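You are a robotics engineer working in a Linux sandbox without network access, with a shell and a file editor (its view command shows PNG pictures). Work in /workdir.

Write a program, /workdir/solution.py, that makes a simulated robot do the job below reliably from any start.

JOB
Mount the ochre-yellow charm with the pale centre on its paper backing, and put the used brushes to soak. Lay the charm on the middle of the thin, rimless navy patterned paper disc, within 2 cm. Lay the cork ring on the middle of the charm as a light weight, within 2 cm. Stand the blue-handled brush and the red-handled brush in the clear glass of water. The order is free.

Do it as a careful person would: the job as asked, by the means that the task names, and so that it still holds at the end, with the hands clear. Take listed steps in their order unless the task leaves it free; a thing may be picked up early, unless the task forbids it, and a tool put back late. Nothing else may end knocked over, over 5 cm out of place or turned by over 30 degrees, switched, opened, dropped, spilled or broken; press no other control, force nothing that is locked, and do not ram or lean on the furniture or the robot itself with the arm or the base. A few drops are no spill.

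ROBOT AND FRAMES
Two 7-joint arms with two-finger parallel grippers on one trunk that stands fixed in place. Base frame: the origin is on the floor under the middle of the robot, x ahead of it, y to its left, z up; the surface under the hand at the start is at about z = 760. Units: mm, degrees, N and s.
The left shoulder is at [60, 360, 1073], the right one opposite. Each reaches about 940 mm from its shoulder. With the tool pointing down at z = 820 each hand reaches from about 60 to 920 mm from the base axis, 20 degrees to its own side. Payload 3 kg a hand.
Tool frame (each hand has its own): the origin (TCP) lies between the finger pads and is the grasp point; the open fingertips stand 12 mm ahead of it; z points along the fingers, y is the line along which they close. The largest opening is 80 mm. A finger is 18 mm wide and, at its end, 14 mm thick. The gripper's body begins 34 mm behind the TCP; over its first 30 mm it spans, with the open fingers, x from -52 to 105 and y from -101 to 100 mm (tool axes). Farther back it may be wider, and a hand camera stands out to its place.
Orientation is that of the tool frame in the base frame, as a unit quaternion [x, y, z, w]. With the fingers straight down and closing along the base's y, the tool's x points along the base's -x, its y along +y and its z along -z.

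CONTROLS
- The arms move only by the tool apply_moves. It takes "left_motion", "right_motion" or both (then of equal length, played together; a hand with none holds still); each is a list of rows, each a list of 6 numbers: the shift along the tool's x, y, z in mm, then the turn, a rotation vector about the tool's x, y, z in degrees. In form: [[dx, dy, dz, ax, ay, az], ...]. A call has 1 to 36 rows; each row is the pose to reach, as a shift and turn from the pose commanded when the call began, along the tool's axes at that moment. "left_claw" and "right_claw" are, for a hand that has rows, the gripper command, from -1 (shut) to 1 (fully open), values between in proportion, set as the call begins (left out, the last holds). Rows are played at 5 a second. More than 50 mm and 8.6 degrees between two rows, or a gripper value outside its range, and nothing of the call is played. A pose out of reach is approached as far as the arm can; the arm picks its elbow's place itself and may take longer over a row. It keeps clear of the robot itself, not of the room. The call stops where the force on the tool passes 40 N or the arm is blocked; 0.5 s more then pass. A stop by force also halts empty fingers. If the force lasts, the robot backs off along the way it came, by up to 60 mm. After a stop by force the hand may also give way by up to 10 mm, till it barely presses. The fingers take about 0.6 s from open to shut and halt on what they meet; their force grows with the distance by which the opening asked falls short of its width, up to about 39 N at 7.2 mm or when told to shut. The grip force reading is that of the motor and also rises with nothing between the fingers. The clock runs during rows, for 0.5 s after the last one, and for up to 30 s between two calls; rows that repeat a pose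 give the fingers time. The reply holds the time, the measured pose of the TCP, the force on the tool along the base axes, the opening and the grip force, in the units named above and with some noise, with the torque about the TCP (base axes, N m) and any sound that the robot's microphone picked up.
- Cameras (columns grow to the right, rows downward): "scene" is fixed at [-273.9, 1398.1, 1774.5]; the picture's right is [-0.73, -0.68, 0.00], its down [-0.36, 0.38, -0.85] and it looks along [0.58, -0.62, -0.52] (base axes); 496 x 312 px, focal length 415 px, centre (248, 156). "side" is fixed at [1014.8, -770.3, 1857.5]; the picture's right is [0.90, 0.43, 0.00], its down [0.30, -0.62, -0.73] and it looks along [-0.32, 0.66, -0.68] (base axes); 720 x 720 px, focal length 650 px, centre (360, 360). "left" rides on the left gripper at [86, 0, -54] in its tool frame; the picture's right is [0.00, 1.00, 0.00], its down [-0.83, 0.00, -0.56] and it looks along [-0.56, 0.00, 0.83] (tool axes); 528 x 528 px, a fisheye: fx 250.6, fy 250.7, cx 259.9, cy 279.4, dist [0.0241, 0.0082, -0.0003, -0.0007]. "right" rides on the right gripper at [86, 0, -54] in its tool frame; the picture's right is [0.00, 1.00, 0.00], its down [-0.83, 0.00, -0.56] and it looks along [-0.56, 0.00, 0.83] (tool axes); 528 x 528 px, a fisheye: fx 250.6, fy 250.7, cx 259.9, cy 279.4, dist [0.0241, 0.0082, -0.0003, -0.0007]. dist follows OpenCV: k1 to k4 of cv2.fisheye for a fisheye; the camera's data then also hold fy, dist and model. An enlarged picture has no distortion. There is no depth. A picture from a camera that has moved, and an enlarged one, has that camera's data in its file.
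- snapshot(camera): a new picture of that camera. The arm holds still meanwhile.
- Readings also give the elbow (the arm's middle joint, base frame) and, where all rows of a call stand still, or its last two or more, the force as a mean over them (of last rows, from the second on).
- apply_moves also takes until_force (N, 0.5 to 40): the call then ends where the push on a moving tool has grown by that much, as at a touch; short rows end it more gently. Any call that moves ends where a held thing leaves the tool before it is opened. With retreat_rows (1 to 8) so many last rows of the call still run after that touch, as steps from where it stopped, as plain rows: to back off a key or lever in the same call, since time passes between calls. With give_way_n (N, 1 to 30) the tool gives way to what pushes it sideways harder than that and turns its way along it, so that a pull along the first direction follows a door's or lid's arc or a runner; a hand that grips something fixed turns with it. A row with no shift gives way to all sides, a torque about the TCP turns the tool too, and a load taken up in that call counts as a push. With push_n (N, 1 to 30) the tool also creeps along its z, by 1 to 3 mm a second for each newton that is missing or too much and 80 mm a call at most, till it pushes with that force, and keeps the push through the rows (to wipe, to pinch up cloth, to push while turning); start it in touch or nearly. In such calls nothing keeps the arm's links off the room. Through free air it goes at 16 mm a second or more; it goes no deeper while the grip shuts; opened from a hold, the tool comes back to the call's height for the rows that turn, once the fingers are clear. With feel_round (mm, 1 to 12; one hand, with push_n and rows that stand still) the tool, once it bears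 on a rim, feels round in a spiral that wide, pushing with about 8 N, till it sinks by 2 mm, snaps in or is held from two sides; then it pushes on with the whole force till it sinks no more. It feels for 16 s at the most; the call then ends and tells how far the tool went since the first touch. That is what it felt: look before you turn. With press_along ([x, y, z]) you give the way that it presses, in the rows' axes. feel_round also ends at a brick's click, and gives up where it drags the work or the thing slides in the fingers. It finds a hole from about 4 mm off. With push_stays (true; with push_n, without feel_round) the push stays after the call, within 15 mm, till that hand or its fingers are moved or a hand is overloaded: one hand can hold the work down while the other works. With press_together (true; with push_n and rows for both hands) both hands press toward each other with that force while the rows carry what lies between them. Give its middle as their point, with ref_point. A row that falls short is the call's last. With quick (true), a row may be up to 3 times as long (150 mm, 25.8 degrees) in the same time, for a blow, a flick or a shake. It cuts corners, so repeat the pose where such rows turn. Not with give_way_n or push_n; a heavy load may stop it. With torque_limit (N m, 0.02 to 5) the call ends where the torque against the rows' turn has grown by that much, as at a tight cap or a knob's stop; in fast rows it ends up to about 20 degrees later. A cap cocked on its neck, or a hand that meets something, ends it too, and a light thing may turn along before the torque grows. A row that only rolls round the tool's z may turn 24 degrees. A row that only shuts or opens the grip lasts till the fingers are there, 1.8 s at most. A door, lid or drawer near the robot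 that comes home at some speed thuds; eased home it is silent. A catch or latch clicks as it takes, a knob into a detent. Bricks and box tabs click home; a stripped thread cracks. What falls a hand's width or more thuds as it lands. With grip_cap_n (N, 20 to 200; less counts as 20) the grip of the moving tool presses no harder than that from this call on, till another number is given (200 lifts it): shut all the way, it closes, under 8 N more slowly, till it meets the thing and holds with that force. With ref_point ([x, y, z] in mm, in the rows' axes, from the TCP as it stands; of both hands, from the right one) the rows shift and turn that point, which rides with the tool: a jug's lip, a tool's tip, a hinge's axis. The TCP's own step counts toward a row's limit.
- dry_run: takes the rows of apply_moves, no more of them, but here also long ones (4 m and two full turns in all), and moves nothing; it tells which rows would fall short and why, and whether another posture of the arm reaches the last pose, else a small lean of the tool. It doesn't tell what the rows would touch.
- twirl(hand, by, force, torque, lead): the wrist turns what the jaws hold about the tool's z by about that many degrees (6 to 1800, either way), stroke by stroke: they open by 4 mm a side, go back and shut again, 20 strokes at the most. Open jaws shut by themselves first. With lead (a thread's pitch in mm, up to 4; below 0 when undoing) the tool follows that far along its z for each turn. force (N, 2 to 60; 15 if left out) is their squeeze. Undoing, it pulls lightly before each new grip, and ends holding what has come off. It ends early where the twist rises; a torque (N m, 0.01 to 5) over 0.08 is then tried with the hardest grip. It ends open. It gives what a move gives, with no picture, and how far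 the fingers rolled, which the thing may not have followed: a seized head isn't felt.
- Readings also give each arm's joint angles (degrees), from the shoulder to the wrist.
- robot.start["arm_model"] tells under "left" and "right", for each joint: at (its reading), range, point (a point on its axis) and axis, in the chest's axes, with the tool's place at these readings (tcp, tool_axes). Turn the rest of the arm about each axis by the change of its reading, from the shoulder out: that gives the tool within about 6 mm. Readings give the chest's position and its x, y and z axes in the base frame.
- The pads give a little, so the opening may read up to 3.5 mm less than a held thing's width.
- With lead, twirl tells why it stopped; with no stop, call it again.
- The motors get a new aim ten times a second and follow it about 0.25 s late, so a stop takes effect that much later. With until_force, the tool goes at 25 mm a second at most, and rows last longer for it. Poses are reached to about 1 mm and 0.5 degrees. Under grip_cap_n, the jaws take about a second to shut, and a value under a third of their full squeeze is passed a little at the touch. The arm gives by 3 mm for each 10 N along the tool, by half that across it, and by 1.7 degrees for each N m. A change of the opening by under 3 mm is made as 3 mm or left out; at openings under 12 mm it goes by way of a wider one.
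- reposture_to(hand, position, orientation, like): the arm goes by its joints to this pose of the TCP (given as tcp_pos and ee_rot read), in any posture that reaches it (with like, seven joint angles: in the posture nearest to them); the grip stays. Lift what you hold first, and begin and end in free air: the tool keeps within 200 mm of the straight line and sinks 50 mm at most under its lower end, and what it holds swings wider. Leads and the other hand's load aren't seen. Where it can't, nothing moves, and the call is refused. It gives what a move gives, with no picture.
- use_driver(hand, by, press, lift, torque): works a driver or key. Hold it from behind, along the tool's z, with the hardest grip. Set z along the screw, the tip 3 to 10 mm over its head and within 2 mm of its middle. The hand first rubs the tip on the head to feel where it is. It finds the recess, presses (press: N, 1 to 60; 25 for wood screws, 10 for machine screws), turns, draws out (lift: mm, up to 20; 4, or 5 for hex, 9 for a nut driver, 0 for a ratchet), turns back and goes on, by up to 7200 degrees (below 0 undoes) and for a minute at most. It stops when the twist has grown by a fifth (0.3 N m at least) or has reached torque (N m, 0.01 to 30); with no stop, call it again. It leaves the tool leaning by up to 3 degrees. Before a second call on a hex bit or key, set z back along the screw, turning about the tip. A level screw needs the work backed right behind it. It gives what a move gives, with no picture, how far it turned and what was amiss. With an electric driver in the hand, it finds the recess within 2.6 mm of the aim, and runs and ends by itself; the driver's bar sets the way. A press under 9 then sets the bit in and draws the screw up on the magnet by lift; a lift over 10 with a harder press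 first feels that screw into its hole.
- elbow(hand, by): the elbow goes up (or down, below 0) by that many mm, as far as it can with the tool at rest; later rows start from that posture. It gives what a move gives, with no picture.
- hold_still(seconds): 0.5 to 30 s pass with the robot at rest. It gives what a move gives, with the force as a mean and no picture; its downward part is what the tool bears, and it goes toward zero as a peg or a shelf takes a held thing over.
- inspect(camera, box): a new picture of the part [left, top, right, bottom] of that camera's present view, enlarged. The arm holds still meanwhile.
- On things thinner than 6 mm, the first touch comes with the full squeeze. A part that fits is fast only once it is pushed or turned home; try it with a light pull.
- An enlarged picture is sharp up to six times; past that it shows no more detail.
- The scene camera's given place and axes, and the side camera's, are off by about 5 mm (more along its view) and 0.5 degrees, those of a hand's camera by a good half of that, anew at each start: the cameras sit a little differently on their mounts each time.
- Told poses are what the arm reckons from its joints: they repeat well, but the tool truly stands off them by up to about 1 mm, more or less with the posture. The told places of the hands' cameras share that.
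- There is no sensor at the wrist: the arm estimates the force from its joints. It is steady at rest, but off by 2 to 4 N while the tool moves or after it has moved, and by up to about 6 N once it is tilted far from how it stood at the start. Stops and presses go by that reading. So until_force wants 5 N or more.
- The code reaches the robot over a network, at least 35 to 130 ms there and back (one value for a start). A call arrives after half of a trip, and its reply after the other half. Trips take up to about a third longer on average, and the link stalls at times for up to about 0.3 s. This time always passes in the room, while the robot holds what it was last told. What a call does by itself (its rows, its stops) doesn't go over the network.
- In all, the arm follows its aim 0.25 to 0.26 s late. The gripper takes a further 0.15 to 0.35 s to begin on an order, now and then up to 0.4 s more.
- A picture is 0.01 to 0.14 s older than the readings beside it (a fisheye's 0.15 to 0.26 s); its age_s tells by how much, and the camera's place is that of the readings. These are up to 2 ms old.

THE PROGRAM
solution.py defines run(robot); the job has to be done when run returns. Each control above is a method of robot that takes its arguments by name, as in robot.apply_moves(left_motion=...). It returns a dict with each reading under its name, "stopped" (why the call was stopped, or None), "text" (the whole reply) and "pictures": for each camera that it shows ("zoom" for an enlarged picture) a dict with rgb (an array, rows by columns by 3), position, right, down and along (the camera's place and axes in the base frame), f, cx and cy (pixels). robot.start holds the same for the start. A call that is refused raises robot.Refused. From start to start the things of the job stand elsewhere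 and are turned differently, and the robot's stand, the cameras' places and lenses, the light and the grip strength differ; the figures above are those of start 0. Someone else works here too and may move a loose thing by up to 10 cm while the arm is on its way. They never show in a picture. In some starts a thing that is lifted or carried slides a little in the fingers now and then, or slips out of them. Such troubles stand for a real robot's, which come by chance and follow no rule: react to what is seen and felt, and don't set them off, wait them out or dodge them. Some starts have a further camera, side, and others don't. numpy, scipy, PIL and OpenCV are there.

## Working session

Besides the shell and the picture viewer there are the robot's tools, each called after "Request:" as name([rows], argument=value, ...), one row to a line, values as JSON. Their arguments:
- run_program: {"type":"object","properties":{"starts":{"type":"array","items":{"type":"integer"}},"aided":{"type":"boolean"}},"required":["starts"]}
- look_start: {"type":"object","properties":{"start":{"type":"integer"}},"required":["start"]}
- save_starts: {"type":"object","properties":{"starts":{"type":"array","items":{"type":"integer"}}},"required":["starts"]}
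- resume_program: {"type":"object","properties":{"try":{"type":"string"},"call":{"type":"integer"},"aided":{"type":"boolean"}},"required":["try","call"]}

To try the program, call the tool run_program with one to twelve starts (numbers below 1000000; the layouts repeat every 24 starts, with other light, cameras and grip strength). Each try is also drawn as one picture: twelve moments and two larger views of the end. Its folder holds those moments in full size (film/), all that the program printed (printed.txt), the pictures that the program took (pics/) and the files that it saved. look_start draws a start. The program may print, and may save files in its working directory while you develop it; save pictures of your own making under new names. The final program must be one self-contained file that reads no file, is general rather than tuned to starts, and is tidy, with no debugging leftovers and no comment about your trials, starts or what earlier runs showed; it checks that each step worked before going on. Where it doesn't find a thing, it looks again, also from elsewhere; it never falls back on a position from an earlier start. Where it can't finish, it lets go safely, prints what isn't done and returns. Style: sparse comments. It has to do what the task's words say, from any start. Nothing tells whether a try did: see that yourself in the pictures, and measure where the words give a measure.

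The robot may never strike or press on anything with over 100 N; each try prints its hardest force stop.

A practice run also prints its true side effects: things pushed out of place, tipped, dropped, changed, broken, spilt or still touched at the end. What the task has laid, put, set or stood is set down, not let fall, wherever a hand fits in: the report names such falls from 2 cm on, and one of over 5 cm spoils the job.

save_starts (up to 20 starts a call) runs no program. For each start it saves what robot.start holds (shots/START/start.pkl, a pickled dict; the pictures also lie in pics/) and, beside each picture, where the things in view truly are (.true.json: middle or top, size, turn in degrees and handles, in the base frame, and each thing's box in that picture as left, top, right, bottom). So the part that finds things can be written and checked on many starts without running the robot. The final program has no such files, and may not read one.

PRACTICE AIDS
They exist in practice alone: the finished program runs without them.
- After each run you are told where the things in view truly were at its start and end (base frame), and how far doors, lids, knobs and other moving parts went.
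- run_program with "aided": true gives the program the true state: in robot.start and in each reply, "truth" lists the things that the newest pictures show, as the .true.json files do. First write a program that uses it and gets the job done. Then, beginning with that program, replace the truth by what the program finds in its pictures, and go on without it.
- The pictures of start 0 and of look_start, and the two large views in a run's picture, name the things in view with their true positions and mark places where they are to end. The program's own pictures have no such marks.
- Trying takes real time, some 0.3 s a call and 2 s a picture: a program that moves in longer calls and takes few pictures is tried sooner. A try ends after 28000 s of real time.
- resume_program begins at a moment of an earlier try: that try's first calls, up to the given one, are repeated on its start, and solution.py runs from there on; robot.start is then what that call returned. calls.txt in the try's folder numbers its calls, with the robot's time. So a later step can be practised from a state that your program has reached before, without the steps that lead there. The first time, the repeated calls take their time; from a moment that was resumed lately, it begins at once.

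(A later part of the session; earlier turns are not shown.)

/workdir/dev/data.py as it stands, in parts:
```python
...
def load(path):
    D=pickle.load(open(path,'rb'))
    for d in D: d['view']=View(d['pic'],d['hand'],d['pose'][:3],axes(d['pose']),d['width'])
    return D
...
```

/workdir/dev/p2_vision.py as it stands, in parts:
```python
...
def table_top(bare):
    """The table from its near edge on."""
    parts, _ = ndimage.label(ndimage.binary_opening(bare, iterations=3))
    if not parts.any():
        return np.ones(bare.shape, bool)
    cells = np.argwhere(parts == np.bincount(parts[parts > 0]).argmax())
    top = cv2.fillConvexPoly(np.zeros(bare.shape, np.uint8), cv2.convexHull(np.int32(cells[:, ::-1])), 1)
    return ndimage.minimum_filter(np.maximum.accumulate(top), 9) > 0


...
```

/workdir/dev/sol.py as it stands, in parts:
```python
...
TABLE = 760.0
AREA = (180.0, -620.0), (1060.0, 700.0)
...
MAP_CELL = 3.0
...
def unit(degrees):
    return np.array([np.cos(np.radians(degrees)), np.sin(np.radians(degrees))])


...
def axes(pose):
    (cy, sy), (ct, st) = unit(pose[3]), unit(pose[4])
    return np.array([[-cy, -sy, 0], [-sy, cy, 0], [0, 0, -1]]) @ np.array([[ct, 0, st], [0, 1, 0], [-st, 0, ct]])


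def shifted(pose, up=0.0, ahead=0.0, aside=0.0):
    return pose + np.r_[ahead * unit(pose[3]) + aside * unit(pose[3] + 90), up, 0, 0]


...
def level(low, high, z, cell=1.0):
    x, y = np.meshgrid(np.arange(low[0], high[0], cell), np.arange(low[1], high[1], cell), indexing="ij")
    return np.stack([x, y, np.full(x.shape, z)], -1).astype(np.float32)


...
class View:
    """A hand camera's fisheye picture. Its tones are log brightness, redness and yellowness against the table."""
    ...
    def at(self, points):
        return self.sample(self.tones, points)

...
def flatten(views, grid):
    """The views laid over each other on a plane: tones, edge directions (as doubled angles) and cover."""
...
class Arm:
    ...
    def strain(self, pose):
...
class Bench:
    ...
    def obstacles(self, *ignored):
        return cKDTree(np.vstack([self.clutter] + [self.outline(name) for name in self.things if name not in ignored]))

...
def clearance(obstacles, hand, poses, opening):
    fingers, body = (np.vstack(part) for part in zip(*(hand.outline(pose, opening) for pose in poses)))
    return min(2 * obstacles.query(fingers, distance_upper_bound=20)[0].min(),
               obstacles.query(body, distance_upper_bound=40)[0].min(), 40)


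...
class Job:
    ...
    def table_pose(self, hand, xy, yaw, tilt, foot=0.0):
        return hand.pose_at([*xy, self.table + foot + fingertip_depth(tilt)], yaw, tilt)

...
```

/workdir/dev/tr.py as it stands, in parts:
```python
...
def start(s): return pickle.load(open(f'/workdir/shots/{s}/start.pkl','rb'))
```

```bash
cd /workdir/dev && cat p3_hand.py log.py build.sh t7.py tr.py
```

```text
# Moving

class Arm:
    """The arm's kinematics with the elbow kept up, to tell easy poses from strained ones."""

    def __init__(self, start, name):
        model, chest, frame = start["arm_model"][name], np.array(start["chest position"]), np.array(start["chest axes"])
        self.home, self.limits = np.array(model["at"]), np.array(model["range"])
        self.points, self.axes = chest + model["point"] @ frame, normalised(model["axis"] @ frame)
        self.tcp, self.tool = chest + model["tcp"] @ frame, (model["tool_axes"] @ frame).T
        self.shoulder = self.points[0]

    def bearing(self, place):
        return heading(place[:2] - self.shoulder[:2])

    def chain(self, joints):
        rot, shift, points, spindles = np.eye(3), np.zeros(3), [], []
        for point, axis, turn in zip(self.points, self.axes, np.radians(joints - self.home)):
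            points.append(rot @ point + shift)
            spindles.append(rot @ axis)
            rot = rot @ cv2.Rodrigues(axis * turn)[0]
            shift = points[-1] - rot @ point
        return np.array(points), np.array(spindles), rot @ self.tcp + shift, rot @ self.tool

    def solve(self, pose):
        goal, joints = axes(pose), self.home.copy()
        if np.linalg.norm(pose[:3] - WRIST * goal[:, 2] - self.shoulder) > 815:
            return None
        swing = self.bearing(pose) - self.bearing(self.tcp)
        joints[0] += swing * self.axes[0, 2]
        joints[6] += (pose[3] - heading(-self.tool[:, 0]) - swing) * self.axes[6, 2]
        for _ in range(20):
            points, spindles, tcp, tool = self.chain(joints)
            error = np.r_[(pose[:3] - tcp) / 300, cv2.Rodrigues(goal @ tool.T)[0].ravel()]
            if np.linalg.norm(error) < 0.003:
                return joints
            jacobian = np.c_[np.cross(spindles, tcp - points) / 300, spindles].T * [1, 1, 0, 1, 1, 1, 1]
            step = np.degrees(jacobian.T @ np.linalg.solve(jacobian @ jacobian.T + 3e-4 * np.eye(6), error))
            joints += step * min(1, 25 / abs(step).max())
        return None

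    def strain(self, pose):
        joints = self.solve(pose)
        if joints is None:
            return np.inf
        margins = np.minimum(joints - self.limits[:, 0], self.limits[:, 1] - joints)
        if margins.min() < 0:
            return np.inf
        return float(3 * np.exp(-margins / 12).sum() + 2 * ramp(joints[3], 130, 165) + 2 * ramp(joints[3], 55, 28)
                     + ramp(abs(joints[4]), 90, 150) + 2 * ramp(joints[5], 35, -10))


class Hand:
    """One hand with its camera. While it holds a thing, load is that thing's outline in the tool frame."""

    def __init__(self, robot, name):
        self.robot, self.name = robot, name
        self.side = 1 if name == "left" else -1
        self.arm = Arm(robot.start, name)
        self.rest = self.mirrored(REST)
        self.mount = np.zeros(7)
        self.held, self.load, self.grasp_tilt, self.grasp_width = None, None, 0.0, 0.0
        self.pose = np.zeros(5)
        self.note(robot.start)

    def mirrored(self, pose):
        return np.multiply(pose, [1.0, self.side, 1.0, self.side, 1.0])

    def note(self, reply):
        self.pos = np.array(reply[self.name + "_tcp_pos"], float)
        self.rot = Rotation.from_quat(reply[self.name + "_ee_rot"]).as_matrix()
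        self.width, self.joints = reply[self.name + "_grip_width"], np.array(reply[self.name + "_joint angles"])
        yaw = wrap(heading(self.rot[:, 1]) - 90, self.pose[3])
        self.pose = np.r_[self.pos, yaw, heading([-self.rot[2, 2], self.rot[2, 0]])]
        return reply["stopped"]

    def pose_at(self, place, yaw, tilt):
        """A pose whose yaw is taken the way round that the wrist allows."""
        place = np.array(place, float)
        return np.r_[place, wrap(yaw, self.arm.bearing(place) - 45 * self.side), tilt]

    def row(self, pose):
        turn = Rotation.from_matrix(self.rot.T @ axes(pose)).as_rotvec(degrees=True)
        return np.r_[self.rot.T @ (pose[:3] - self.pos), turn].tolist()

    def play(self, rows, opening=None, **options):
        if opening is not None:
            options[self.name + "_claw"] = opening / 40.0 - 1
        return self.note(self.robot.apply_moves(**{self.name + "_motion": rows}, **options))

    def glide(self, goal, step, **options):
        way = goal - self.pose
        count = int(1.5 * max(np.linalg.norm(way[:3]) / step, np.hypot(*way[3:]) / 7.0)) + 2
        share = np.minimum(np.arange(1, count + 2) / count, 1)
        poses = self.pose + np.outer(share ** 2 * (3 - 2 * share), way)
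        for part in np.array_split(poses, (len(poses) + 23) // 24):
            stopped = self.play([self.row(pose) for pose in part], **options)
            if stopped:
                return stopped
            if np.linalg.norm(self.row(part[-1])[:3]) > 12 or np.linalg.norm(self.row(part[-1])[3:]) > 4:
                raise Trouble(f"the {self.name} arm fell short of a pose")
        return None

    def move(self, goal, step=None, **options):
        stopped = self.glide(goal, step or (22.0 if self.held else 36.0), **options)
        self.check_hold()
        if stopped:
            raise Trouble(stopped)

    def lower(self, goal, step=8.0, forces=(8, 10)):
        """Move gently; tell whether the way was free. One stop alone may be the force estimate's drift."""
        for force in forces:
            stopped = self.glide(goal, step, until_force=force)
            self.check_hold()
            if not stopped:
                return True
        return False

    def touch_down(self, pose):
        """Go down until the hand or its load bears; tell how far above the pose that is."""
        if self.lower(shifted(pose, 6)):
            for force in (5, 7):
                self.lower(shifted(pose, -12), 1.4, (force,))
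                if self.pos[2] < pose[2] + 2.5:
                    break
        return self.pos[2] - pose[2]

    def grip(self, opening, **options):
        self.play([[0.0] * 6] * 3, opening, **options)
        for _ in range(4):
            before = self.width
            self.note(self.robot.hold_still(seconds=0.5))
            if abs(self.width - before) < 0.5:
                break

    def holds(self):
        return self.held is not None and self.width > max(1.0, self.grasp_width - 8)

    def check_hold(self):
        if self.held and not self.holds():
            raise Trouble(f"the {self.held} slipped out of the fingers")

    def let_go(self, opening):
        self.grip(opening)
        self.held = self.load = None

    def reaches(self, poses):
        rows = []
        for a, b in zip([self.pose, *poses], poses):
            rows += [self.row(pose) for pose in np.linspace(a, b, 2 + int(abs(b[3] - a[3]) / 60))[1:]]
        try:
            text = self.robot.dry_run(**{self.name + "_motion": rows})["text"]
        except self.robot.Refused:
            return False
        short = re.findall(r"short by ([\d.]+) mm and ([\d.]+) degrees", text)
        return "fall short" not in text or (bool(short) and np.array(short, float).max() <= 2)

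    def raise_elbow(self):
        if abs(self.joints[2]) > 50 and abs(self.joints[1]) > 20:
            try:
                self.note(self.robot.elbow(hand=self.name, by=200))
            except self.robot.Refused:
                pass

    def view(self, reply):
        return View(reply["pictures"][self.name], self.name, self.pos, self.rot, self.width, self.mount)

    def look(self):
        self.note(self.robot.hold_still(seconds=0.5))
        return self.view(self.robot.snapshot(camera=self.name))

    def outline(self, pose, opening):
        """Points on the fingers and the load, and on the bulkier parts behind them."""
        rot = axes(pose)
        fingers = [(x, s * (opening / 2 + out), z) for x, s in product((-9, 9), (-1, 1))
                   for out, z in ((0, 12), (14, 12), (15, -2), (26, -20))]
        if self.held:
            fingers = np.vstack([fingers, self.load])
        outward = np.r_[unit(self.arm.bearing(pose)), 0]
        across = normalised(np.cross(rot[:, 2], outward))
        wrist = pose[:3] - WRIST * rot[:, 2] - [0, 0, 55]
        forearm = [wrist - back * np.cross(across, rot[:, 2]) + off * across
                   for back, off in product((30, 60, 90, 120), range(-90, 91, 30))]
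        return pose[:3] + fingers @ rot.T, np.vstack([pose[:3] + BODY @ rot.T, forearm])




# ---- development logging ----
import pickle, time as _time
np.set_printoptions(suppress=True, precision=1, linewidth=220)
_N = {'charm': 'ochre-inked charm', 'disc': 'navy backing disc', 'ring': 'cork ring', 'glass': 'rinsing glass', 'blue brush': 'flat glue brush', 'red brush': 'paint brush'}
_T, _D, _last = {}, [], {}
class _Proxy:
    def __init__(s, r): s._r = r; s.start = r.start; s.Refused = r.Refused; s.n = 0
    def __getattr__(s, k):
        def f(**kw):
            r = getattr(s._r, k)(**kw); s.n += 1; _last['n'] = s.n
            if k == 'dry_run' and 'short' in r['text']: print('   dry', r['text'][:230])
            if k in ('elbow', 'reposture_to'): print('  ', k, r[kw['hand'] + '_joint angles'])
            if k == 'apply_moves':
                ex = [l for l in r['text'].split('\n') if not l.startswith(('left', 'right', 'chest', 't:')) and 'as much as was asked' not in l]
                if ex: print('!! ', s.n, ex)
            if k == 'snapshot':
                for t in r.get('truth', []): _T[t['name']] = t
            return r
        return f
def _wrap(cls, name, after):
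    old = getattr(cls, name)
    def new(self, *a, **k):
        r = old(self, *a, **k); after(self, r, *a, **k); return r
    new.__name__ = name
    setattr(cls, name, new)
def _tr(n):
    t = _T.get(_N[n]); return '' if not t else f"true {t['centre']} yaw {t['yaw']} tilt {t.get('tilt')}"
def _look(h, v):
    _D.append(dict(hand=h.name, pose=h.pose.copy(), pos=h.pos, rot=h.rot, width=h.width, mount=h.mount, held=h.held, load=None if h.load is None else h.load.copy(), call=_last['n'], truth=dict(_T)))
    print('  look', len(_D) - 1, h.held or '', _tr(h.held) if h.held else '')
_wrap(Hand, 'look', _look)
_wrap(Hand, 'glide', lambda h, r, g, step, **k: print('   ', _last['n'], h.name, g, 'err', h.pose - g, 'w', h.width, h.joints.round().astype(int), 'STOP' if r else ''))
_wrap(Hand, 'grip', lambda h, r, o, **k: print('  grip', o, h.width))
_wrap(Hand, 'touch_down', lambda h, r, p: print('  touch', h.held, round(r, 1)))
_wrap(Job, 'spot', lambda j, r, n, *a, **k: print('  spot', n, r and (r.xy, round(r.heading), r.foot, round(r.score, 2)), _tr(n)))
_wrap(Job, 'survey', lambda j, r: print('survey', round(j.table, 1), {n: (t.xy, round(t.heading), round(t.score, 2)) for n, t in j.bench.things.items()}))
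_wrap(Job, 'first_in_reach', lambda j, r, o: print('plan', r[0].name, r[1], r[2]))
_wrap(Job, 'review_glass', lambda j, r: print('standing', j.bench.standing))
def _g(j, r, h, v):
    t = _T.get(_N[h.held]); m = h.pos + h.rot @ h.load.mean(0); w = h.rot @ normalised(h.load[0] - h.load[-1])
    print('  gauge', round(r, 1), h.load[0], round(heading((h.load[0] - h.load[-1])[::2]), 1), *(('err', m - t['centre'], round(abs(np.degrees(np.arcsin(w[2]))) - t['tilt'], 1)) if t else ()))
_wrap(Job, 'gauge_brush', _g)
_run = run
def run(robot):
    t = _time.process_time()
    try: _run(_Proxy(robot))
    finally:
        pickle.dump(_D, open('looks.pkl', 'wb')); print('cpu', round(_time.process_time() - t)); print(' ' * 2600 + '.')
#!/bin/bash
cd /workdir/dev; cat p1_head.py p2_vision.py p3_hand.py p4_job.py > sol.py
if [ "$1" = log ]; then cat sol.py log.py > ../solution.py; else cp sol.py ../solution.py; fi
python3 -c "import sol"
import pickle,glob,time,re,sys
from sol import *
from tr import start
np.set_printoptions(suppress=True,precision=1,linewidth=200)
class R:
    class Refused(Exception): pass
for f in sorted(glob.glob('../runs/007*/data.pkl')):
    s=int(re.search(r'start(\d+)',f).group(1)); r=R(); r.start=start(s); J=Job(r)
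    D=pickle.load(open(f,'rb')); m=pickle.load(open(f.replace('data','cal2'),'rb'))
    import os
    g=f.replace('data','bench')
    if not os.path.exists(g):
        V=[View(d['pic'],d['hand'],d['pose'][:3],axes(d['pose']),d['width'],m[d['hand']]) for d in D if d['tag']=='survey']
        th={n:find_round(n,V) for n in ROUND}|{n:find_brush(n,V) for n in BRUSHES}
        pickle.dump(Bench(V,th),open(g,'wb'))
    J.bench=pickle.load(open(g,'rb'))
    print(s,[round(t.score,2) for t in J.bench.things.values()],len(J.bench.clutter))
    for n,gen in (('charm',J.round_grasps('charm','disc')),('ring',J.round_grasps('ring','disc')),('blue',J.brush_grasps('blue brush')),('red',J.brush_grasps('red brush'))):
        t=time.time(); o=cheapest(gen)
        print('  ',n,len(o),*((round(o[0][0],1),o[0][1].name,o[0][2],o[0][3]) if o else ()),round(time.time()-t,1))
import json,glob,pickle
def truth(s):
    T={}
    for f in glob.glob(f'/workdir/shots/{s}/pics/*.true.json'):
        for t in json.load(open(f))['things']:
            T.setdefault(t['name'],t)
    return T
def start(s): return pickle.load(open(f'/workdir/shots/{s}/start.pkl','rb'))
```

```bash
cd /workdir/dev && cat p4_job.py
```

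```text
# The job

class Bench:
    """What is known of the table: fixed clutter, and where the job's things were last seen."""

    def __init__(self, views, things):
        self.things, self.standing = things, {}
        bare, heights = map_table(views)
        self.bare = ndimage.uniform_filter(np.float32(bare), 9)
        grid = level(*AREA, TABLE, MAP_CELL)
        for name, thing in things.items():
            if name in ROUND:
                heights[np.linalg.norm(grid[..., :2] - thing.xy, axis=-1) < RADIUS[name] + 16] = 0
        heights *= ndimage.binary_opening(heights >= 20, iterations=2)
        self.clutter = np.vstack([grid[heights >= h] + [0, 0, h] for h in range(5, 111, 5)])

    def outline(self, name):
        if name in self.standing:
            return np.linspace(*self.standing[name], 46)
        thing = self.things[name]
        if name in BRUSHES:
            half = BRUSH / 2 * unit(thing.heading)
            return np.linspace([*thing.xy + half, TABLE + 4], [*thing.xy - half, TABLE + 4], 46)
        return np.array([(*thing.xy + r * RADIUS[name] * unit(a), TABLE + thing.foot + z)
                         for z in np.arange(HEIGHT[name], -0.1, -4) for r in (0.6, 1) for a in range(0, 360, 10)])

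    def obstacles(self, *ignored):
        return cKDTree(np.vstack([self.clutter] + [self.outline(name) for name in self.things if name not in ignored]))

    def bareness(self, points):
        return ndimage.map_coordinates(self.bare, ((points[:, :2] - AREA[0]) / MAP_CELL).T, order=0).min()

    def gap(self, a, b):
        return distance(self.things[a].xy, self.things[b].xy) if a in self.things and b in self.things else np.inf


def clearance(obstacles, hand, poses, opening):
    fingers, body = (np.vstack(part) for part in zip(*(hand.outline(pose, opening) for pose in poses)))
    return min(2 * obstacles.query(fingers, distance_upper_bound=20)[0].min(),
               obstacles.query(body, distance_upper_bound=40)[0].min(), 40)


def pose_cost(obstacles, hand, pose, opening):
    room = clearance(obstacles, hand, [pose, shifted(pose, 20), shifted(pose, 40)], opening)
    return hand.arm.strain(pose) + 8 * ramp(room, 35, 5) ** 3 if room > 5 else np.inf


def cheapest(options):
    return sorted((option for option in options if np.isfinite(option[0])), key=lambda option: option[0])


class Job:
    def __init__(self, robot):
        self.robot = robot
        self.hands = Hand(robot, "left"), Hand(robot, "right")
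        self.table, self.bench = TABLE, None
        self.failed = []

    # Looking

    def sweep(self):
        views = []
        for hand in self.hands:
            self.make_way(hand)
            for pose in SURVEY:
                self.travel(hand, hand.mirrored(pose))
                views.append(hand.look())
        return views

    def survey(self):
        views = [hand.view(self.robot.start) for hand in self.hands] + self.sweep()
        mounts = calibrate(views)
        for view in views:
            view.remount(mounts[view.name])
        for hand in self.hands:
            hand.mount = mounts[hand.name]
        self.table = TABLE + mounts["left"][6]
        things = {name: find_round(name, views) for name in ROUND} | {name: find_brush(name, views) for name in BRUSHES}
        self.bench = Bench(views, {name: thing for name, thing in things.items() if thing})

    def spot(self, name, views, anywhere=False):
        """Find a thing in these views, near its last place or anywhere, and remember it."""
        things = self.bench.things
        near = None if anywhere or name not in things else things[name].xy
        thing = find_brush(name, views, near) if name in BRUSHES else find_round(name, views, near)
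        if thing and name == "ring" and "charm" in things and distance(thing.xy, things["charm"].xy) < 20:
            thing = find_round(name, views, thing.xy, 60, HEIGHT["charm"]) or thing
        if thing:
            things[name] = thing
        return thing

    def view_of(self, place, height, aside=0.0):
        """A picture from above a place, by the hand that is busy or else the nearer one."""
        hand = min(self.hands, key=lambda h: distance(h.arm.shoulder, place) + 0.5 * distance(h.pos, place) - 1e4 * bool(h.held))
        bearing = hand.arm.bearing(place)
        yaw = np.clip(hand.pose[3], bearing - 45 * hand.side - 135, bearing - 45 * hand.side + 135)
        tilt = hand.grasp_tilt if hand.held else 20
        over = shifted(np.r_[place, TABLE + height, yaw, tilt], ahead=50, aside=aside)
        reach = distance(over, hand.arm.shoulder)
        over[:2] += (np.clip(reach, 370, 760) - reach) * unit(hand.arm.bearing(over))
        while not np.isfinite(hand.arm.strain(shifted(over, 60))) and distance(over, hand.arm.shoulder) > 600:
            over[:2] -= 30 * unit(hand.arm.bearing(over))
        self.make_way(hand)
        self.travel(hand, over)
        return hand.look()

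    def locate(self, name):
        """Look for a thing afresh: round its last place, then over the whole table."""
        if name in self.bench.things:
            for height, aside in ((190, 0), (270, 90), (270, -90)):
                if self.spot(name, [self.view_of(self.bench.things[name].xy, height, aside)]):
                    return
        if any(hand.held for hand in self.hands) or not self.spot(name, self.sweep(), anywhere=True):
            self.bench.things.pop(name, None)
            raise Trouble(f"the {name} is not to be seen")

    def require(self, *names):
        for name in names:
            if name not in self.bench.things:
                self.locate(name)

    def unmoved(self, name, view, within):
        before, now = self.bench.things[name], self.spot(name, [view])
        if not now:
            self.locate(name)
            now = self.bench.things[name]
        return distance(before.xy, now.xy) < within and abs(wrap(before.heading - now.heading)) < (5 if name in BRUSHES else 20)

    # Travelling

    def make_way(self, hand):
        for other in self.hands:
            if other is not hand and distance(other.pos, other.rest) > 20:
                self.travel(other, other.rest)

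    def travel(self, hand, goal, opening=None):
        """Up as far as the clutter asks, across, and down to the goal."""
        if np.allclose(hand.pose, goal, atol=1.5) and opening is None:
            return
        path = np.linspace(hand.pose, goal, 40)
        path[:, 2] = max(hand.pos[2], goal[2])
        if self.bench:
            obstacles = self.bench.obstacles(hand.held, "disc")
            while path[0, 2] < TABLE + 280 and clearance(obstacles, hand, path, max(hand.width, opening or 0)) < 28:
                path[:, 2] += 15
        if path[0, 2] > hand.pos[2] + 5:
            hand.move(path[0])
        hand.move(path[-1], opening=opening)
        if path[-1, 2] > TABLE + 200:
            hand.raise_elbow()
        if path[-1, 2] > goal[2] + 2:
            hand.move(goal)

    # Planning

    def table_pose(self, hand, xy, yaw, tilt, foot=0.0):
        return hand.pose_at([*xy, self.table + foot + fingertip_depth(tilt)], yaw, tilt)

    def shunned(self, pose):
        return sum(3.0 for bad in self.failed if distance(bad, pose) < 14 and abs(wrap(2 * (bad[3] - pose[3]))) < 50)

    def lay_options(self, hand, tilt, name, base, obstacles):
        foot = HEIGHT[base] + GRIPS[name].lift
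        poses = (self.table_pose(hand, self.bench.things[base].xy, yaw, tilt, foot) for yaw in range(0, 360, 10))
        return cheapest((pose_cost(obstacles, hand, pose, GRIPS[name].release), pose) for pose in poses)

    def round_grasps(self, name, base):
        """Ways to take the charm or the ring, each with a pose that lays it level on its base."""
        thing = self.bench.things[name]
        around = self.bench.obstacles(*[other for other in ("disc", "charm", name) if self.bench.gap(name, other) < 40])
        at_base = self.bench.obstacles(name, "charm", "disc")
        for hand, tilt in product(self.hands, (0, 15, 25, 33, 40, -15)):
            lays = self.lay_options(hand, tilt, name, base, at_base) if base else None
            for yaw in range(0, 360, 10):
                eyelet = abs(wrap(2 * (yaw - thing.heading))) / 2 if name == "charm" else 0
                if eyelet > 48 or lays == []:
                    continue
                pose = self.table_pose(hand, thing.xy, yaw, tilt)
                cost = pose_cost(around, hand, pose, GRIPS[name].opening) + 2 * ramp(eyelet, 25, 48) + abs(tilt - 3) / 20
                onward, lay = cheapest((c + abs(p[3] - pose[3]) / 200, p) for c, p in lays)[0] if lays else (0, pose)
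                yield cost + onward + self.shunned(pose), hand, pose, lay

    def stand_options(self, hand, name, tip, way):
        """Poses that stand a brush, given in the tool frame, on the glass's floor and lean it toward the rim."""
        glass, obstacles = self.bench.things["glass"].xy, self.bench.obstacles(name)
        others = [cKDTree(self.bench.outline(other)) for other in self.bench.standing]
        tilt = heading(way[::2]) - LEAN
        empty = copy(hand)
        empty.held = None
        options = []
        for yaw, aside in product(range(0, 360, 15), (-13, -7, 0, 7, 13) if others else (0,)):
            foot = np.r_[glass + aside * unit(yaw + 90) - (8 + 0.3 * abs(aside)) * unit(yaw), self.table + FLOOR + 1]
            rot = axes([0, 0, 0, yaw, tilt])
            pose = hand.pose_at(foot - rot @ tip, yaw, tilt)
            swept = np.linspace(foot, foot - BRUSH * rot @ way, 46) + np.outer(range(0, 100, 5), [0, 0, 1])[:, None]
            tangle = sum(4 * ramp(other.query(swept)[0].min(), 15, 3) for other in others)
            cost = pose_cost(obstacles, empty, pose, GRIPS[name].release) + tangle + abs(aside) / 20 + self.shunned(pose)
            if np.isfinite(cost):
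                options.append((cost + 0.5 * hand.arm.strain(shifted(pose, OVER_GLASS)), pose))
        return cheapest(options)

    def brush_grasps(self, name):
        """Ways to take a brush: by the handle for the glass, or anyhow to draw it out of a tight place."""
        thing, obstacles = self.bench.things[name], self.bench.obstacles(name)
        for hand, tilt in product(self.hands, (-15, 0, 20, 30, 38)):
            way = np.insert(unit(tilt), 1, 0)
            stands = self.stand_options(hand, name, HOLD * way + [0, 0, 10], way) if tilt >= 20 else []
            for reach, turn in product(np.arange(HOLD - 60, HOLD + 25, 12), (180, 0)):
                pose = self.table_pose(hand, thing.xy + (BRUSH / 2 - reach) * unit(thing.heading), thing.heading + turn, tilt)
                cost = pose_cost(obstacles, hand, pose, GRIPS[name].opening) + self.shunned(pose)
                if stands and turn and reach > HOLD - 15:
                    onward, stand = cheapest((c + abs(p[3] - pose[3]) / 300, p) for c, p in stands)[0]
                    yield cost + onward + abs(reach - HOLD) / 30 + abs(tilt - 30) / 25, hand, pose, stand
                else:
                    yield cost + 7 + abs(reach - BRUSH / 2) / 40 + abs(tilt) / 50, hand, pose, None

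    def first_in_reach(self, options):
        for _, hand, grasp, onward in cheapest(options)[:12]:
            self.make_way(hand)
            way = [shifted(hand.pose, max(TABLE + 160 - hand.pos[2], 0)), shifted(grasp, HOVER), grasp]
            if hand.reaches(way if onward is None else way + [shifted(grasp, 60), shifted(onward, 60), onward]):
                return hand, grasp, onward
        raise Trouble("no clear way to take hold")

    # Handling

    def take(self, name, grasps):
        """Pick a thing up; tell with which hand, and whether that hold suits the next step."""
        grip = GRIPS[name]
        for _ in range(5):
            planned = self.bench.things[name]
            hand, grasp, onward = self.first_in_reach(grasps())
            self.travel(hand, shifted(grasp, HOVER), grip.opening)
            if not self.unmoved(name, hand.look(), 8):
                continue
            grasp[:2] += self.bench.things[name].xy - planned.xy
            self.make_way(hand)
            self.travel(hand, shifted(grasp, HOVER))
            if not hand.lower(shifted(grasp, 40)):
                self.failed.append(grasp)
                raise Trouble(f"something is in the way to the {name}")
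            if self.unmoved(name, hand.look(), 6):
                break
        else:
            raise Trouble(f"the {name} does not stay where it was seen")
        self.make_way(hand)
        self.travel(hand, shifted(grasp, 40))
        self.failed.append(grasp)
        if hand.touch_down(grasp) > 4:
            raise Trouble(f"the fingers met something beside the {name}")
        grasp[2] = hand.pos[2]
        hand.move(shifted(grasp, grip.lift + self.bench.things[name].foot))
        hand.grip(0, grip_cap_n=grip.force)
        if not grip.widths[0] < hand.width < grip.widths[1]:
            hand.grip(grip.opening)
            raise Trouble(f"the fingers did not close on the {name}")
        self.failed.pop()
        hand.held, hand.grasp_tilt, hand.grasp_width = name, grasp[4], hand.width
        hand.load = (self.bench.outline(name) + [0, 0, self.table - TABLE] - hand.pos) @ hand.rot
        hand.load[:, 1] -= hand.load[:, 1] if name in BRUSHES else hand.load[:, 1].mean()
        hand.move(shifted(grasp, 35), 10)
        return hand, onward is not None

    def set_down(self, hand, pose):
        name = hand.held
        if hand.touch_down(pose) > 15:
            self.failed.append(pose)
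            raise Trouble(f"the {name} met something on its way down")
        hand.let_go(GRIPS[name].release)
        hand.move(shifted(hand.pose, 40), 10)

    def note_load(self, hand):
        """Remember the held thing as lying under the hand, which is where to look for it next."""
        if hand.held in self.bench.things:
            middle = hand.pos + hand.rot @ hand.load.mean(0)
            self.bench.things[hand.held] = self.bench.things[hand.held]._replace(xy=middle[:2])

    def set_aside(self, hand):
        """Put the held thing down on a roomy, bare spot."""
        name, obstacles = hand.held, self.bench.obstacles(hand.held)
        tilt, room = hand.grasp_tilt, 90
        if name in BRUSHES:
            tilt, room = np.clip(heading((hand.load[0] - hand.load[-1])[::2]), -20, 42), 130
        spots = []
        for x, y, yaw in product(range(300, 800, 40), range(-400, 401, 40), range(0, 360, 30)):
            pose = self.table_pose(hand, (x, y), yaw, tilt, GRIPS[name].lift)
            if 380 < distance(pose, hand.arm.shoulder) < 700:
                points = pose[:3] + hand.load[::9] @ axes(pose).T
                tight = ramp(obstacles.query(points, distance_upper_bound=room)[0].min(), room, 0)
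                spots.append((8 * tight + 4 * (1 - self.bench.bareness(points)) + distance(pose, hand.pos) / 300
                              + abs(pose[3] - hand.pose[3]) / 200 + self.shunned(pose), pose))
        spots = cheapest((cost + pose_cost(obstacles, hand, pose, GRIPS[name].release), pose) for cost, pose in cheapest(spots)[:80])
        if not spots:
            raise Trouble(f"no room to put the {name} down")
        pose = spots[0][1]
        self.travel(hand, shifted(pose, 60))
        self.note_load(hand)
        self.set_down(hand, pose)
        self.locate(name)

    def lay(self, name, base):
        self.require(name, base)
        if name == "charm" and min(self.bench.gap("ring", "charm"), self.bench.gap("ring", "disc")) < 52:
            self.set_aside(self.take("ring", lambda: self.round_grasps("ring", None))[0])
        hand, _ = self.take(name, lambda: self.round_grasps(name, base))
        for _ in range(4):
            options = self.lay_options(hand, hand.grasp_tilt, name, base, self.bench.obstacles(name, "charm", "disc"))
            beside = {"up": 45, "ahead": 25 + 0.9 * hand.grasp_tilt}
            options = cheapest((cost + abs(pose[3] - hand.pose[3]) / 200 + 0.5 * hand.arm.strain(shifted(pose, **beside)), pose)
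                               for cost, pose in options)
            if not options:
                raise Trouble(f"the {base} is out of reach with this hold")
            pose = options[0][1]
            self.travel(hand, shifted(pose, **beside))
            view = hand.look()
            steady = self.unmoved(base, view, 6)
            if name == "ring":
                self.check_mount(view)
            if steady:
                break
        else:
            raise Trouble(f"the {base} does not stay where it was seen")
        pose[:2] = self.bench.things[base].xy
        self.travel(hand, shifted(pose, 45))
        self.note_load(hand)
        self.set_down(hand, pose)
        self.review_stack(name)

    def check_mount(self, view):
        self.spot("disc", [view])
        if self.bench.gap("charm", "disc") > CENTRED:
            raise Trouble("the charm has left the middle of its disc")

    def review_stack(self, top):
        view = self.view_of(self.bench.things[top].xy, 120)
        for name in ("disc", "charm"):
            if name != top:
                self.spot(name, [view])
        if not self.spot(top, [view]):
            self.locate(top)

    def gauge_brush(self, hand, view):
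        """Measure how the brush lies in the fingers now; tell how far its tip is from where it was."""
        tip, end = hand.load[[0, -1]]
        way = normalised(tip - end)
        pivot = tip - way * ((tip - [0, 0, 9]) @ way)
        origin = hand.pos - [0, 0, self.table - TABLE]
        found = find_held_brush(hand.held, view, origin + hand.rot @ pivot, hand.rot @ way, hand.rot[:, 1])
        if found is None:
            raise Trouble(f"the {hand.held} does not lie in the fingers as it should")
        new_tip, way = (found[0] - origin) @ hand.rot, found[1] @ hand.rot
        hand.load = np.linspace(new_tip, new_tip - BRUSH * way, len(hand.load))
        return np.linalg.norm(new_tip - tip)

    def aim_brush(self, hand):
        """Bring the held brush upright over the glass; return the pose at which it stands."""
        for _ in range(5):
            tip, end = hand.load[[0, -1]]
            options = self.stand_options(hand, hand.held, tip, normalised(tip - end))
            options = cheapest((cost + abs(pose[3] - hand.pose[3]) / 300, pose) for cost, pose in options)
            if not options or options[0][0] > 9:
                raise Trouble(f"no clear way into the glass with this hold on the {hand.held}")
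            pose, glass = options[0][1], self.bench.things["glass"].xy
            over = shifted(pose, OVER_GLASS)
            self.travel(hand, np.r_[over[:4], max(over[4], -15)])
            if not self.unmoved("glass", hand.look(), 6):
                if self.bench.standing:
                    self.review_glass()
                continue
            self.travel(hand, over)
            if self.gauge_brush(hand, hand.look()) < 7:
                pose[:3] += np.r_[self.bench.things["glass"].xy - glass, 0] + axes(pose) @ (tip - hand.load[0])
                return pose
        raise Trouble(f"the {hand.held} could not be lined up with the glass")

    def soak(self, name):
        self.require(name, "glass")
        hand, ready = self.take(name, lambda: self.brush_grasps(name))
        if not ready:
            self.set_aside(hand)
            return
        self.gauge_brush(hand, hand.look())
        for _ in range(3):
            pose = self.aim_brush(hand)
            hand.move(shifted(pose, OVER_GLASS - 5))
            if hand.touch_down(pose) < 12:
                break
            self.failed.append(pose)
            hand.move(shifted(pose, OVER_GLASS), 10)
        else:
            raise Trouble(f"the {name} does not go down into the glass")
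        self.note_load(hand)
        hand.let_go(GRIPS[name].release)
        hand.move(hand.pose - np.r_[45 * hand.rot[:, 2], 0, 0], 10)
        self.review_glass()

    def review_glass(self):
        views = [self.view_of(self.bench.things["glass"].xy, 240, aside) for aside in (55, -55)]
        if not self.spot("glass", views):
            self.locate("glass")
        held = [hand.held for hand in self.hands]
        found = {name: find_standing(name, views, self.bench.things["glass"].xy) for name in BRUSHES if name not in held}
        self.bench.standing = {name: ends for name, ends in found.items() if ends}

    def recover(self):
        """Leave both hands empty and clear of the table."""
        for hand in self.hands:
            lost = hand.held if not hand.holds() else None
            if lost:
                self.note_load(hand)
                hand.let_go(GRIPS[lost].release)
            if hand.pos[2] < TABLE + 60:
                hand.move(shifted(hand.pose, TABLE + 70 - hand.pos[2]), 10)
            if hand.held:
                self.set_aside(hand)
            if lost in BRUSHES and self.bench.gap(lost, "glass") < 150:
                self.review_glass()
            if lost and lost not in self.bench.standing:
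                self.locate(lost)

    # The order of work

    def undone(self, within=CENTRED):
        steps = [name for name, base in (("charm", "disc"), ("ring", "charm")) if self.bench.gap(name, base) > within]
        return steps + [name for name in BRUSHES if name not in self.bench.standing]

    def attempt(self, action, *arguments):
        try:
            action(*arguments)
            return True
        except (Trouble, self.robot.Refused) as trouble:
            print(f"{action.__name__}: {trouble}")
            return False

    def review(self):
        if "ring" in self.bench.things:
            self.review_stack("ring")

    def work(self):
        tries = dict.fromkeys(GRIPS, 0)
        reviewed = False
        while True:
            undone = self.undone()
            steps = [name for name in undone if tries[name] < TRIES and not (name == "ring" and "charm" in undone)]
            if not steps and reviewed:
                return
            reviewed = not steps
            if not steps:
                done = self.attempt(self.review)
            else:
                name = steps[0]
                tries[name] += 1
                done = self.attempt(self.soak, name) if name in BRUSHES else self.attempt(self.lay, name, "disc" if name == "charm" else "charm")
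            if not done:
                any(self.attempt(self.recover) for _ in range(3))
                if any(hand.held for hand in self.hands):
                    return


def run(robot):
    job = Job(robot)
    job.survey()
    job.work()
    job.attempt(job.make_way, None)
    undone = job.undone(18)
    print("Not done: " + ", ".join(undone) if undone else "All done.")
```

```bash
cd /workdir/dev && ls ../runs | tail -30; ls ../runs/007_start11; cat mont.py; cat > t8.py <<'E'
import pickle,glob,re,sys
from sol import *
from tr import *
outs=[]
for s in map(int,sys.argv[1:]):
    f=glob.glob(f'../runs/007_start{s}/data.pkl')[0]
    D=pickle.load(open(f,'rb')); m=pickle.load(open(f.replace('data','cal2'),'rb'))
    V=[View(d['pic'],d['hand'],d['pose'][:3],axes(d['pose']),d['width'],m[d['hand']]) for d in D if d['tag']=='survey']
    B=pickle.load(open(f.replace('data','bench'),'rb'))
    grid=level(*AREA,TABLE,1.5)
    t=flatten(V,grid)[0]
    l,r,y=np.moveaxis(t,-1,0)
    g=l-(r-y)/3; rgb=np.exp(np.dstack([g+r,g,g-y]))
    im=np.uint8(np.clip(rgb*150,0,255))
    H=np.zeros(level(*AREA,0,MAP_CELL).shape[:2])
    ij=np.round((B.clutter[:,:2]-AREA[0])/MAP_CELL).astype(int)
    np.maximum.at(H,(ij[:,0],ij[:,1]),B.clutter[:,2]-TABLE)
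    H=cv2.resize(H,im.shape[1::-1],interpolation=cv2.INTER_NEAREST)
    col=cv2.applyColorMap(np.uint8(H/110*255),cv2.COLORMAP_JET)[...,::-1]
    im2=np.where(H[...,None]>0,0.4*im+0.6*col,im).astype(np.uint8)
    outs.append(im2[::-1,::-1])
cv2.imwrite('hm_a.png',np.hstack(outs)[...,::-1])
E
python3 t8.py 11 9
```

```text
003_start0
004_start0
005_start1
005_start2
005_start3
005_start4
007_start11
007_start14
007_start15
007_start18
007_start20
007_start22
007_start4
007_start9
H.npy
bench.pkl
cal.pkl
cal2.pkl
calls.txt
data.pkl
film
film.png
pics
printed.txt
solution.py
import sys,cv2,numpy as np
def mont(ims,cols,out,size=None):
    if size: ims=[cv2.resize(i,(size,int(size*i.shape[0]/i.shape[1])),interpolation=cv2.INTER_AREA) for i in ims]
    H=max(i.shape[0] for i in ims);W=max(i.shape[1] for i in ims)
    rows=(len(ims)+cols-1)//cols
    M=np.zeros((rows*H,cols*W,3),np.uint8)
    for k,i in enumerate(ims): M[k//cols*H:k//cols*H+i.shape[0],k%cols*W:k%cols*W+i.shape[1]]=i
    cv2.imwrite(out,M)
if __name__=='__main__':
    mont([cv2.imread(f) for f in sys.argv[4:]],int(sys.argv[2]),sys.argv[1],int(sys.argv[3]) or None)
```

View /workdir/dev/hm_a.png

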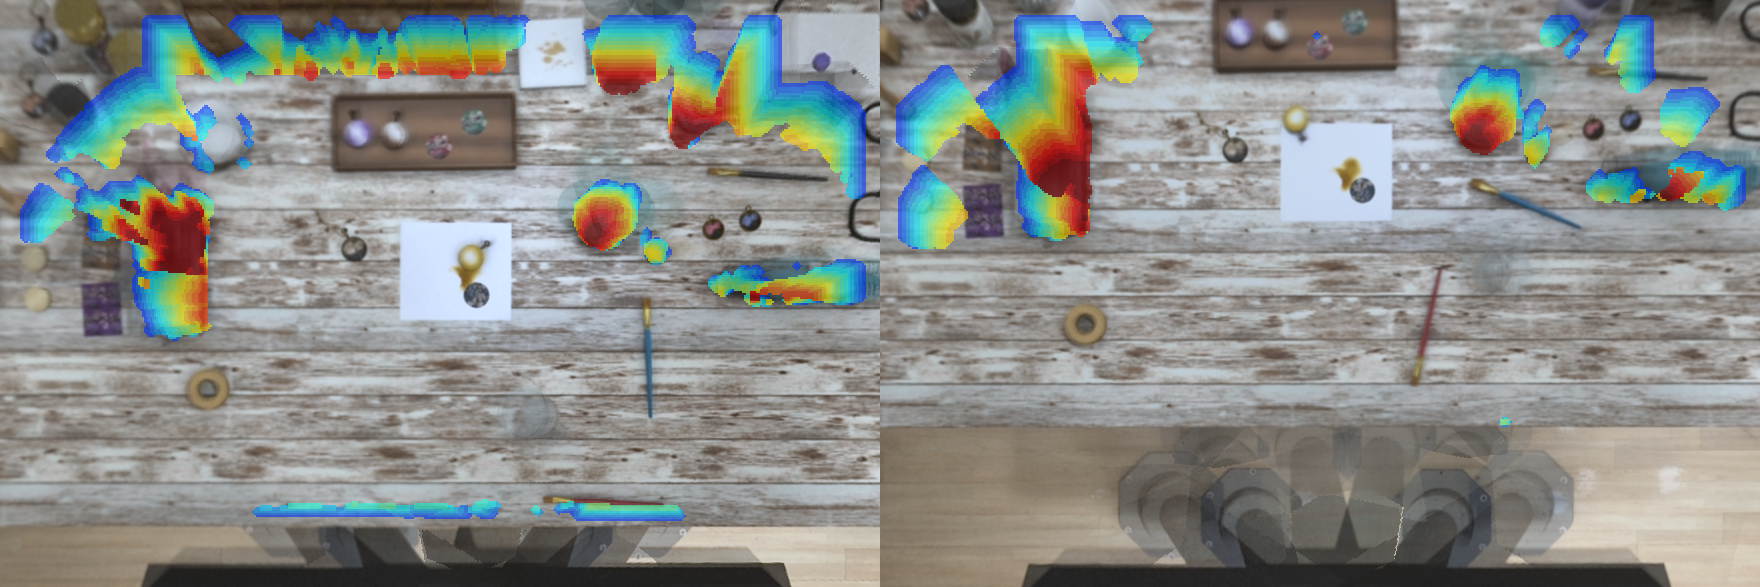

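```bash
cd /workdir/dev && sed -i 's/return ndimage.minimum_filter(np.maximum.accumulate(top), 9) > 0/return ndimage.minimum_filter(np.maximum.accumulate(top), (33, 9)) > 0/' p2_vision.py && ./build.sh log && rm ../runs/007*/bench.pkl && python3 t7.py 2>&1 | tail -50; cat > t9.py <<'E'
import pickle,glob,time,re,sys
from sol import *
from tr import start
np.set_printoptions(suppress=True,precision=1,linewidth=200)
class R:
    class Refused(Exception): pass
for s,name in ((9,'blue brush'),(9,'red brush'),(14,'blue brush'),(15,'blue brush'),(22,'blue brush'),(4,'blue brush')):
    r=R(); r.start=start(s); J=Job(r)
    J.bench=pickle.load(open(f'../runs/007_start{s}/bench.pkl','rb'))
    th=J.bench.things[name]; ob=J.bench.obstacles(name)
    res=[]
    for hand in J.hands:
      for tilt,reach,turn,off in product((-30,-15,0,20,30,38),range(36,175,12),(180,0),(-30,-20,-10,0,10,20,30)):
        pose=J.table_pose(hand,th.xy+(90-reach)*unit(th.heading),th.heading+turn+off,tilt)
        c=clearance(ob,hand,[pose,shifted(pose,20),shifted(pose,40)],30)
        if c>3: res.append((round(c,1),hand.name,tilt,reach,turn,off,round(hand.arm.strain(pose),1)))
    res=[x for x in res if x[-1]<6]
    print(s,name,th)
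    for o in (0,10,20,30):
        print('  off',o,'any',sorted([x for x in res if abs(x[5])==o],reverse=True)[:1],'direct',sorted([x for x in res if abs(x[5])==o and x[4]==180 and x[2]>=20 and 100<x[3]<150],reverse=True)[:1])
E
python3 t9.py | sed 's/np.float64//g'
```

```text
11 [0.83, 0.88, 0.9, 0.67, 0.97, 0.99] 211276
   charm 124 0.3 right [674.3  -7.5 772.  150.    0. ] [616.  -16.2 774.  150.    0. ] 4.0
   ring 100 2.6 right [476.4 383.9 773.8 230.   25. ] [616.  -16.2 776.8 140.   25. ] 4.2
   blue 112 0.2 left [ 492.5 -274.1  773.9 -177.7   30. ] [ 405.  -108.5  886.1 -180.   -38. ] 1.7
   red 106 0.3 left [ 306.3 -236.7  773.9  -92.6   30. ] [ 420.4 -135.2  886.1 -120.   -38. ] 1.6
14 [0.93, 0.8, 0.92, 0.73, 0.96, 0.98] 167630
   charm 145 0.4 left [648.9  69.  772.  -80.    0. ] [767.5  54.3 774.  -80.    0. ] 2.5
   ring 331 1.1 right [403.  228.6 773.4 170.   15. ] [767.5  54.3 776.4 180.   15. ] 2.8
   blue 30 8.4 left [707.4 -49.1 773.4  -8.1 -15. ] None 1.5
   red 160 0.4 left [506.5 131.1 773.9 -12.3  30. ] [ 431.4 -216.   886.1 -120.   -38. ] 1.6
15 [0.85, 0.86, 0.87, 0.65, 0.95, 0.98] 135443
   charm 72 1.3 left [ 789.9   -6.8  773.4 -180.    15. ] [ 708.4  -66.4  775.4 -140.    15. ] 2.3
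   ring 371 0.3 right [497.3 163.5 772.   80.    0. ] [708.4 -66.4 775.   80.    0. ] 2.9
   blue 18 8.6 left [ 732.6 -118.2  773.7 -183.6   20. ] None 1.6
   red 98 1.6 left [610.  139.6 773.9  84.3  30. ] [ 582.6 -177.6  886.1 -105.   -38. ] 1.6
18 [0.92, 0.74, 0.88, 0.72, 0.97, 0.98] 200515
   charm 209 0.3 right [579.3 168.2 772.  150.    0. ] [580.1  56.5 774.  150.    0. ] 2.8
   ring 383 0.2 right [451.6 163.7 772.   90.    0. ] [580.1  56.5 775.   90.    0. ] 3.5
   blue 34 1.4 left [649.9 -34.4 773.8  86.5  38. ] [ 296.6 -114.1  886.9 -150.   -30. ] 1.8
   red 113 1.3 left [ 512.  -194.7  773.7  -71.9   20. ] [ 303.4 -119.   885.  -135.   -48. ] 1.7
20 [0.89, 0.8, 0.89, 0.68, 0.96, 0.97] 91185
   charm 61 1.6 left [760.8 119.3 773.4 -70.  -15. ] [868.1 187.8 775.4 -20.  -15. ] 2.6
   ring 157 1.8 left [ 553.2  513.7  773.4 -100.   -15. ] [868.1 187.8 776.4 -20.  -15. ] 3.4
   blue 101 2.5 right [ 675.1 -109.9  773.7  -98.7   20. ] [ 573.2 -290.1  885.    90.   -48. ] 1.7
   red 154 0.4 right [570.5  -1.3 773.9  26.   30. ] [ 573.2 -288.8  886.1   90.   -38. ] 1.5
22 [0.91, 0.86, 0.86, 0.71, 0.98, 0.97] 98059
   charm 13 5.9 right [870.1 -47.1 773.9 190.   33. ] [840.7  12.4 775.9 190.   33. ] 2.0
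   ring 97 2.6 left [ 619.6  346.8  773.8 -100.    25. ] [ 840.7   12.4  776.8 -190.    25. ] 2.6
   blue 45 7.4 right [ 792.9 -123.4  772.    83.8    0. ] None 1.6
   red 108 0.8 right [ 609.2 -209.9  773.9  -92.1   30. ] [ 732.1 -351.7  886.1   60.   -38. ] 1.6
4 [0.88, 0.95, 0.89, 0.7, 0.97, 0.96] 300907
   charm 175 0.4 right [606.4  87.2 772.   50.    0. ] [653. 112. 774.  50.   0.] 5.5
   ring 283 0.4 right [323.7 344.9 772.  120.    0. ] [653. 112. 775. 120.   0.] 5.6
   blue 6 8.9 right [ 544.9 -110.2  773.8   92.1   38. ] None 1.9
   red 144 0.1 left [ 375.4  -86.2  773.9 -149.6   30. ] [ 344.8 -336.9  886.1 -150.   -38. ] 2.0
9 [0.9, 0.86, 0.91, 0.65, 0.96, 0.99] 133748
   charm 13 3.2 left [ 877.4   74.9  773.9 -180.    33. ] [ 773.7  -25.1  775.9 -160.    33. ] 2.5
   ring 149 1.6 left [ 572.6  388.3  773.4 -130.   -15. ] [773.7 -25.1 776.4 -70.  -15. ] 3.6
   blue 0 1.6
   red 100 7.2 left [ 564.5 -120.5  772.   -12.6    0. ] None 1.5
9 blue brush Thing(xy=array([ 751.2, -268.4]), heading=67.0392372580122, foot=0.0, score=0.9599209906320665)
  off 0 any [((4.4), 'right', -15, 132, 0, 0, 0.3)] direct [((3.5), 'right', 20, 132, 180, 0, 0.5)]
  off 10 any [((13.4), 'right', -15, 132, 0, 10, 0.1)] direct [((9.5), 'right', 20, 132, 180, 10, 0.2)]
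  off 20 any [((10.2), 'right', -15, 144, 0, 20, 0.0)] direct [((7.6), 'right', 20, 144, 180, 20, 0.1)]
  off 30 any [((7.3), 'right', 0, 168, 0, 30, 0.0)] direct []
9 red brush Thing(xy=array([ 570.4, -121.8]), heading=167.4474457817014, foot=0.0, score=0.9886932452592094)
  off 0 any [(40, 'right', 38, 108, 0, 0, 0.9)] direct []
  off 10 any [(40, 'right', 38, 96, 0, 10, 1.4)] direct [((3.1), 'right', 30, 108, 180, -10, 0.0)]
  off 20 any [(40, 'right', 38, 96, 0, -20, 0.1)] direct [((3.1), 'right', 20, 108, 180, -20, 0.0)]
  off 30 any [(40, 'right', 38, 96, 0, -30, 0.1)] direct []
14 blue brush Thing(xy=array([737.1, -53.4]), heading=171.87073362665444, foot=0.0, score=0.9606436944580029)
  off 0 any [((36.2), 'right', -15, 48, 180, 0, 0.5)] direct []
  off 10 any [(40, 'right', 38, 72, 0, -10, 0.4)] direct []
  off 20 any [(40, 'right', 38, 48, 0, -20, 0.1)] direct []
  off 30 any [(40, 'right', 38, 36, 0, -30, 0.1)] direct []
15 blue brush Thing(xy=array([ 762.5, -120.1]), heading=176.3618940637828, foot=0.0, score=0.9499814649593218)
  off 0 any [((26.6), 'right', 20, 72, 0, 0, 0.8)] direct []
  off 10 any [((22.1), 'right', -15, 84, 180, -10, 0.4)] direct []
  off 20 any [((33.0), 'right', -15, 72, 180, -20, 0.3)] direct []
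  off 30 any [((29.7), 'right', 0, 60, 180, -30, 0.1)] direct []
22 blue brush Thing(xy=array([ 793.5, -117.4]), heading=-96.21502299883579, foot=0.0, score=0.9780451933874064)
  off 0 any [(40, 'right', 38, 144, 0, 0, 0.3)] direct []
  off 10 any [(40, 'right', 38, 144, 0, -10, 0.3)] direct []
  off 20 any [(40, 'right', 38, 36, 180, 20, 0.3)] direct [((30.5), 'right', 20, 120, 180, 20, 2.0)]
  off 30 any [(40, 'right', 30, 36, 180, 30, 0.1)] direct [((38.1), 'right', 20, 144, 180, 30, 2.2)]
4 blue brush Thing(xy=array([ 546. , -140.2]), heading=92.09731087125573, foot=0.0, score=0.9676711500351272)
  off 0 any [((34.3), 'right', 20, 36, 0, 0, 0.0)] direct []
  off 10 any [(40, 'right', 38, 60, 0, 10, 0.0)] direct []
  off 20 any [(40, 'right', 38, 72, 0, 20, 0.0)] direct []
  off 30 any [(40, 'right', 38, 96, 0, 30, 0.1)] direct []
```

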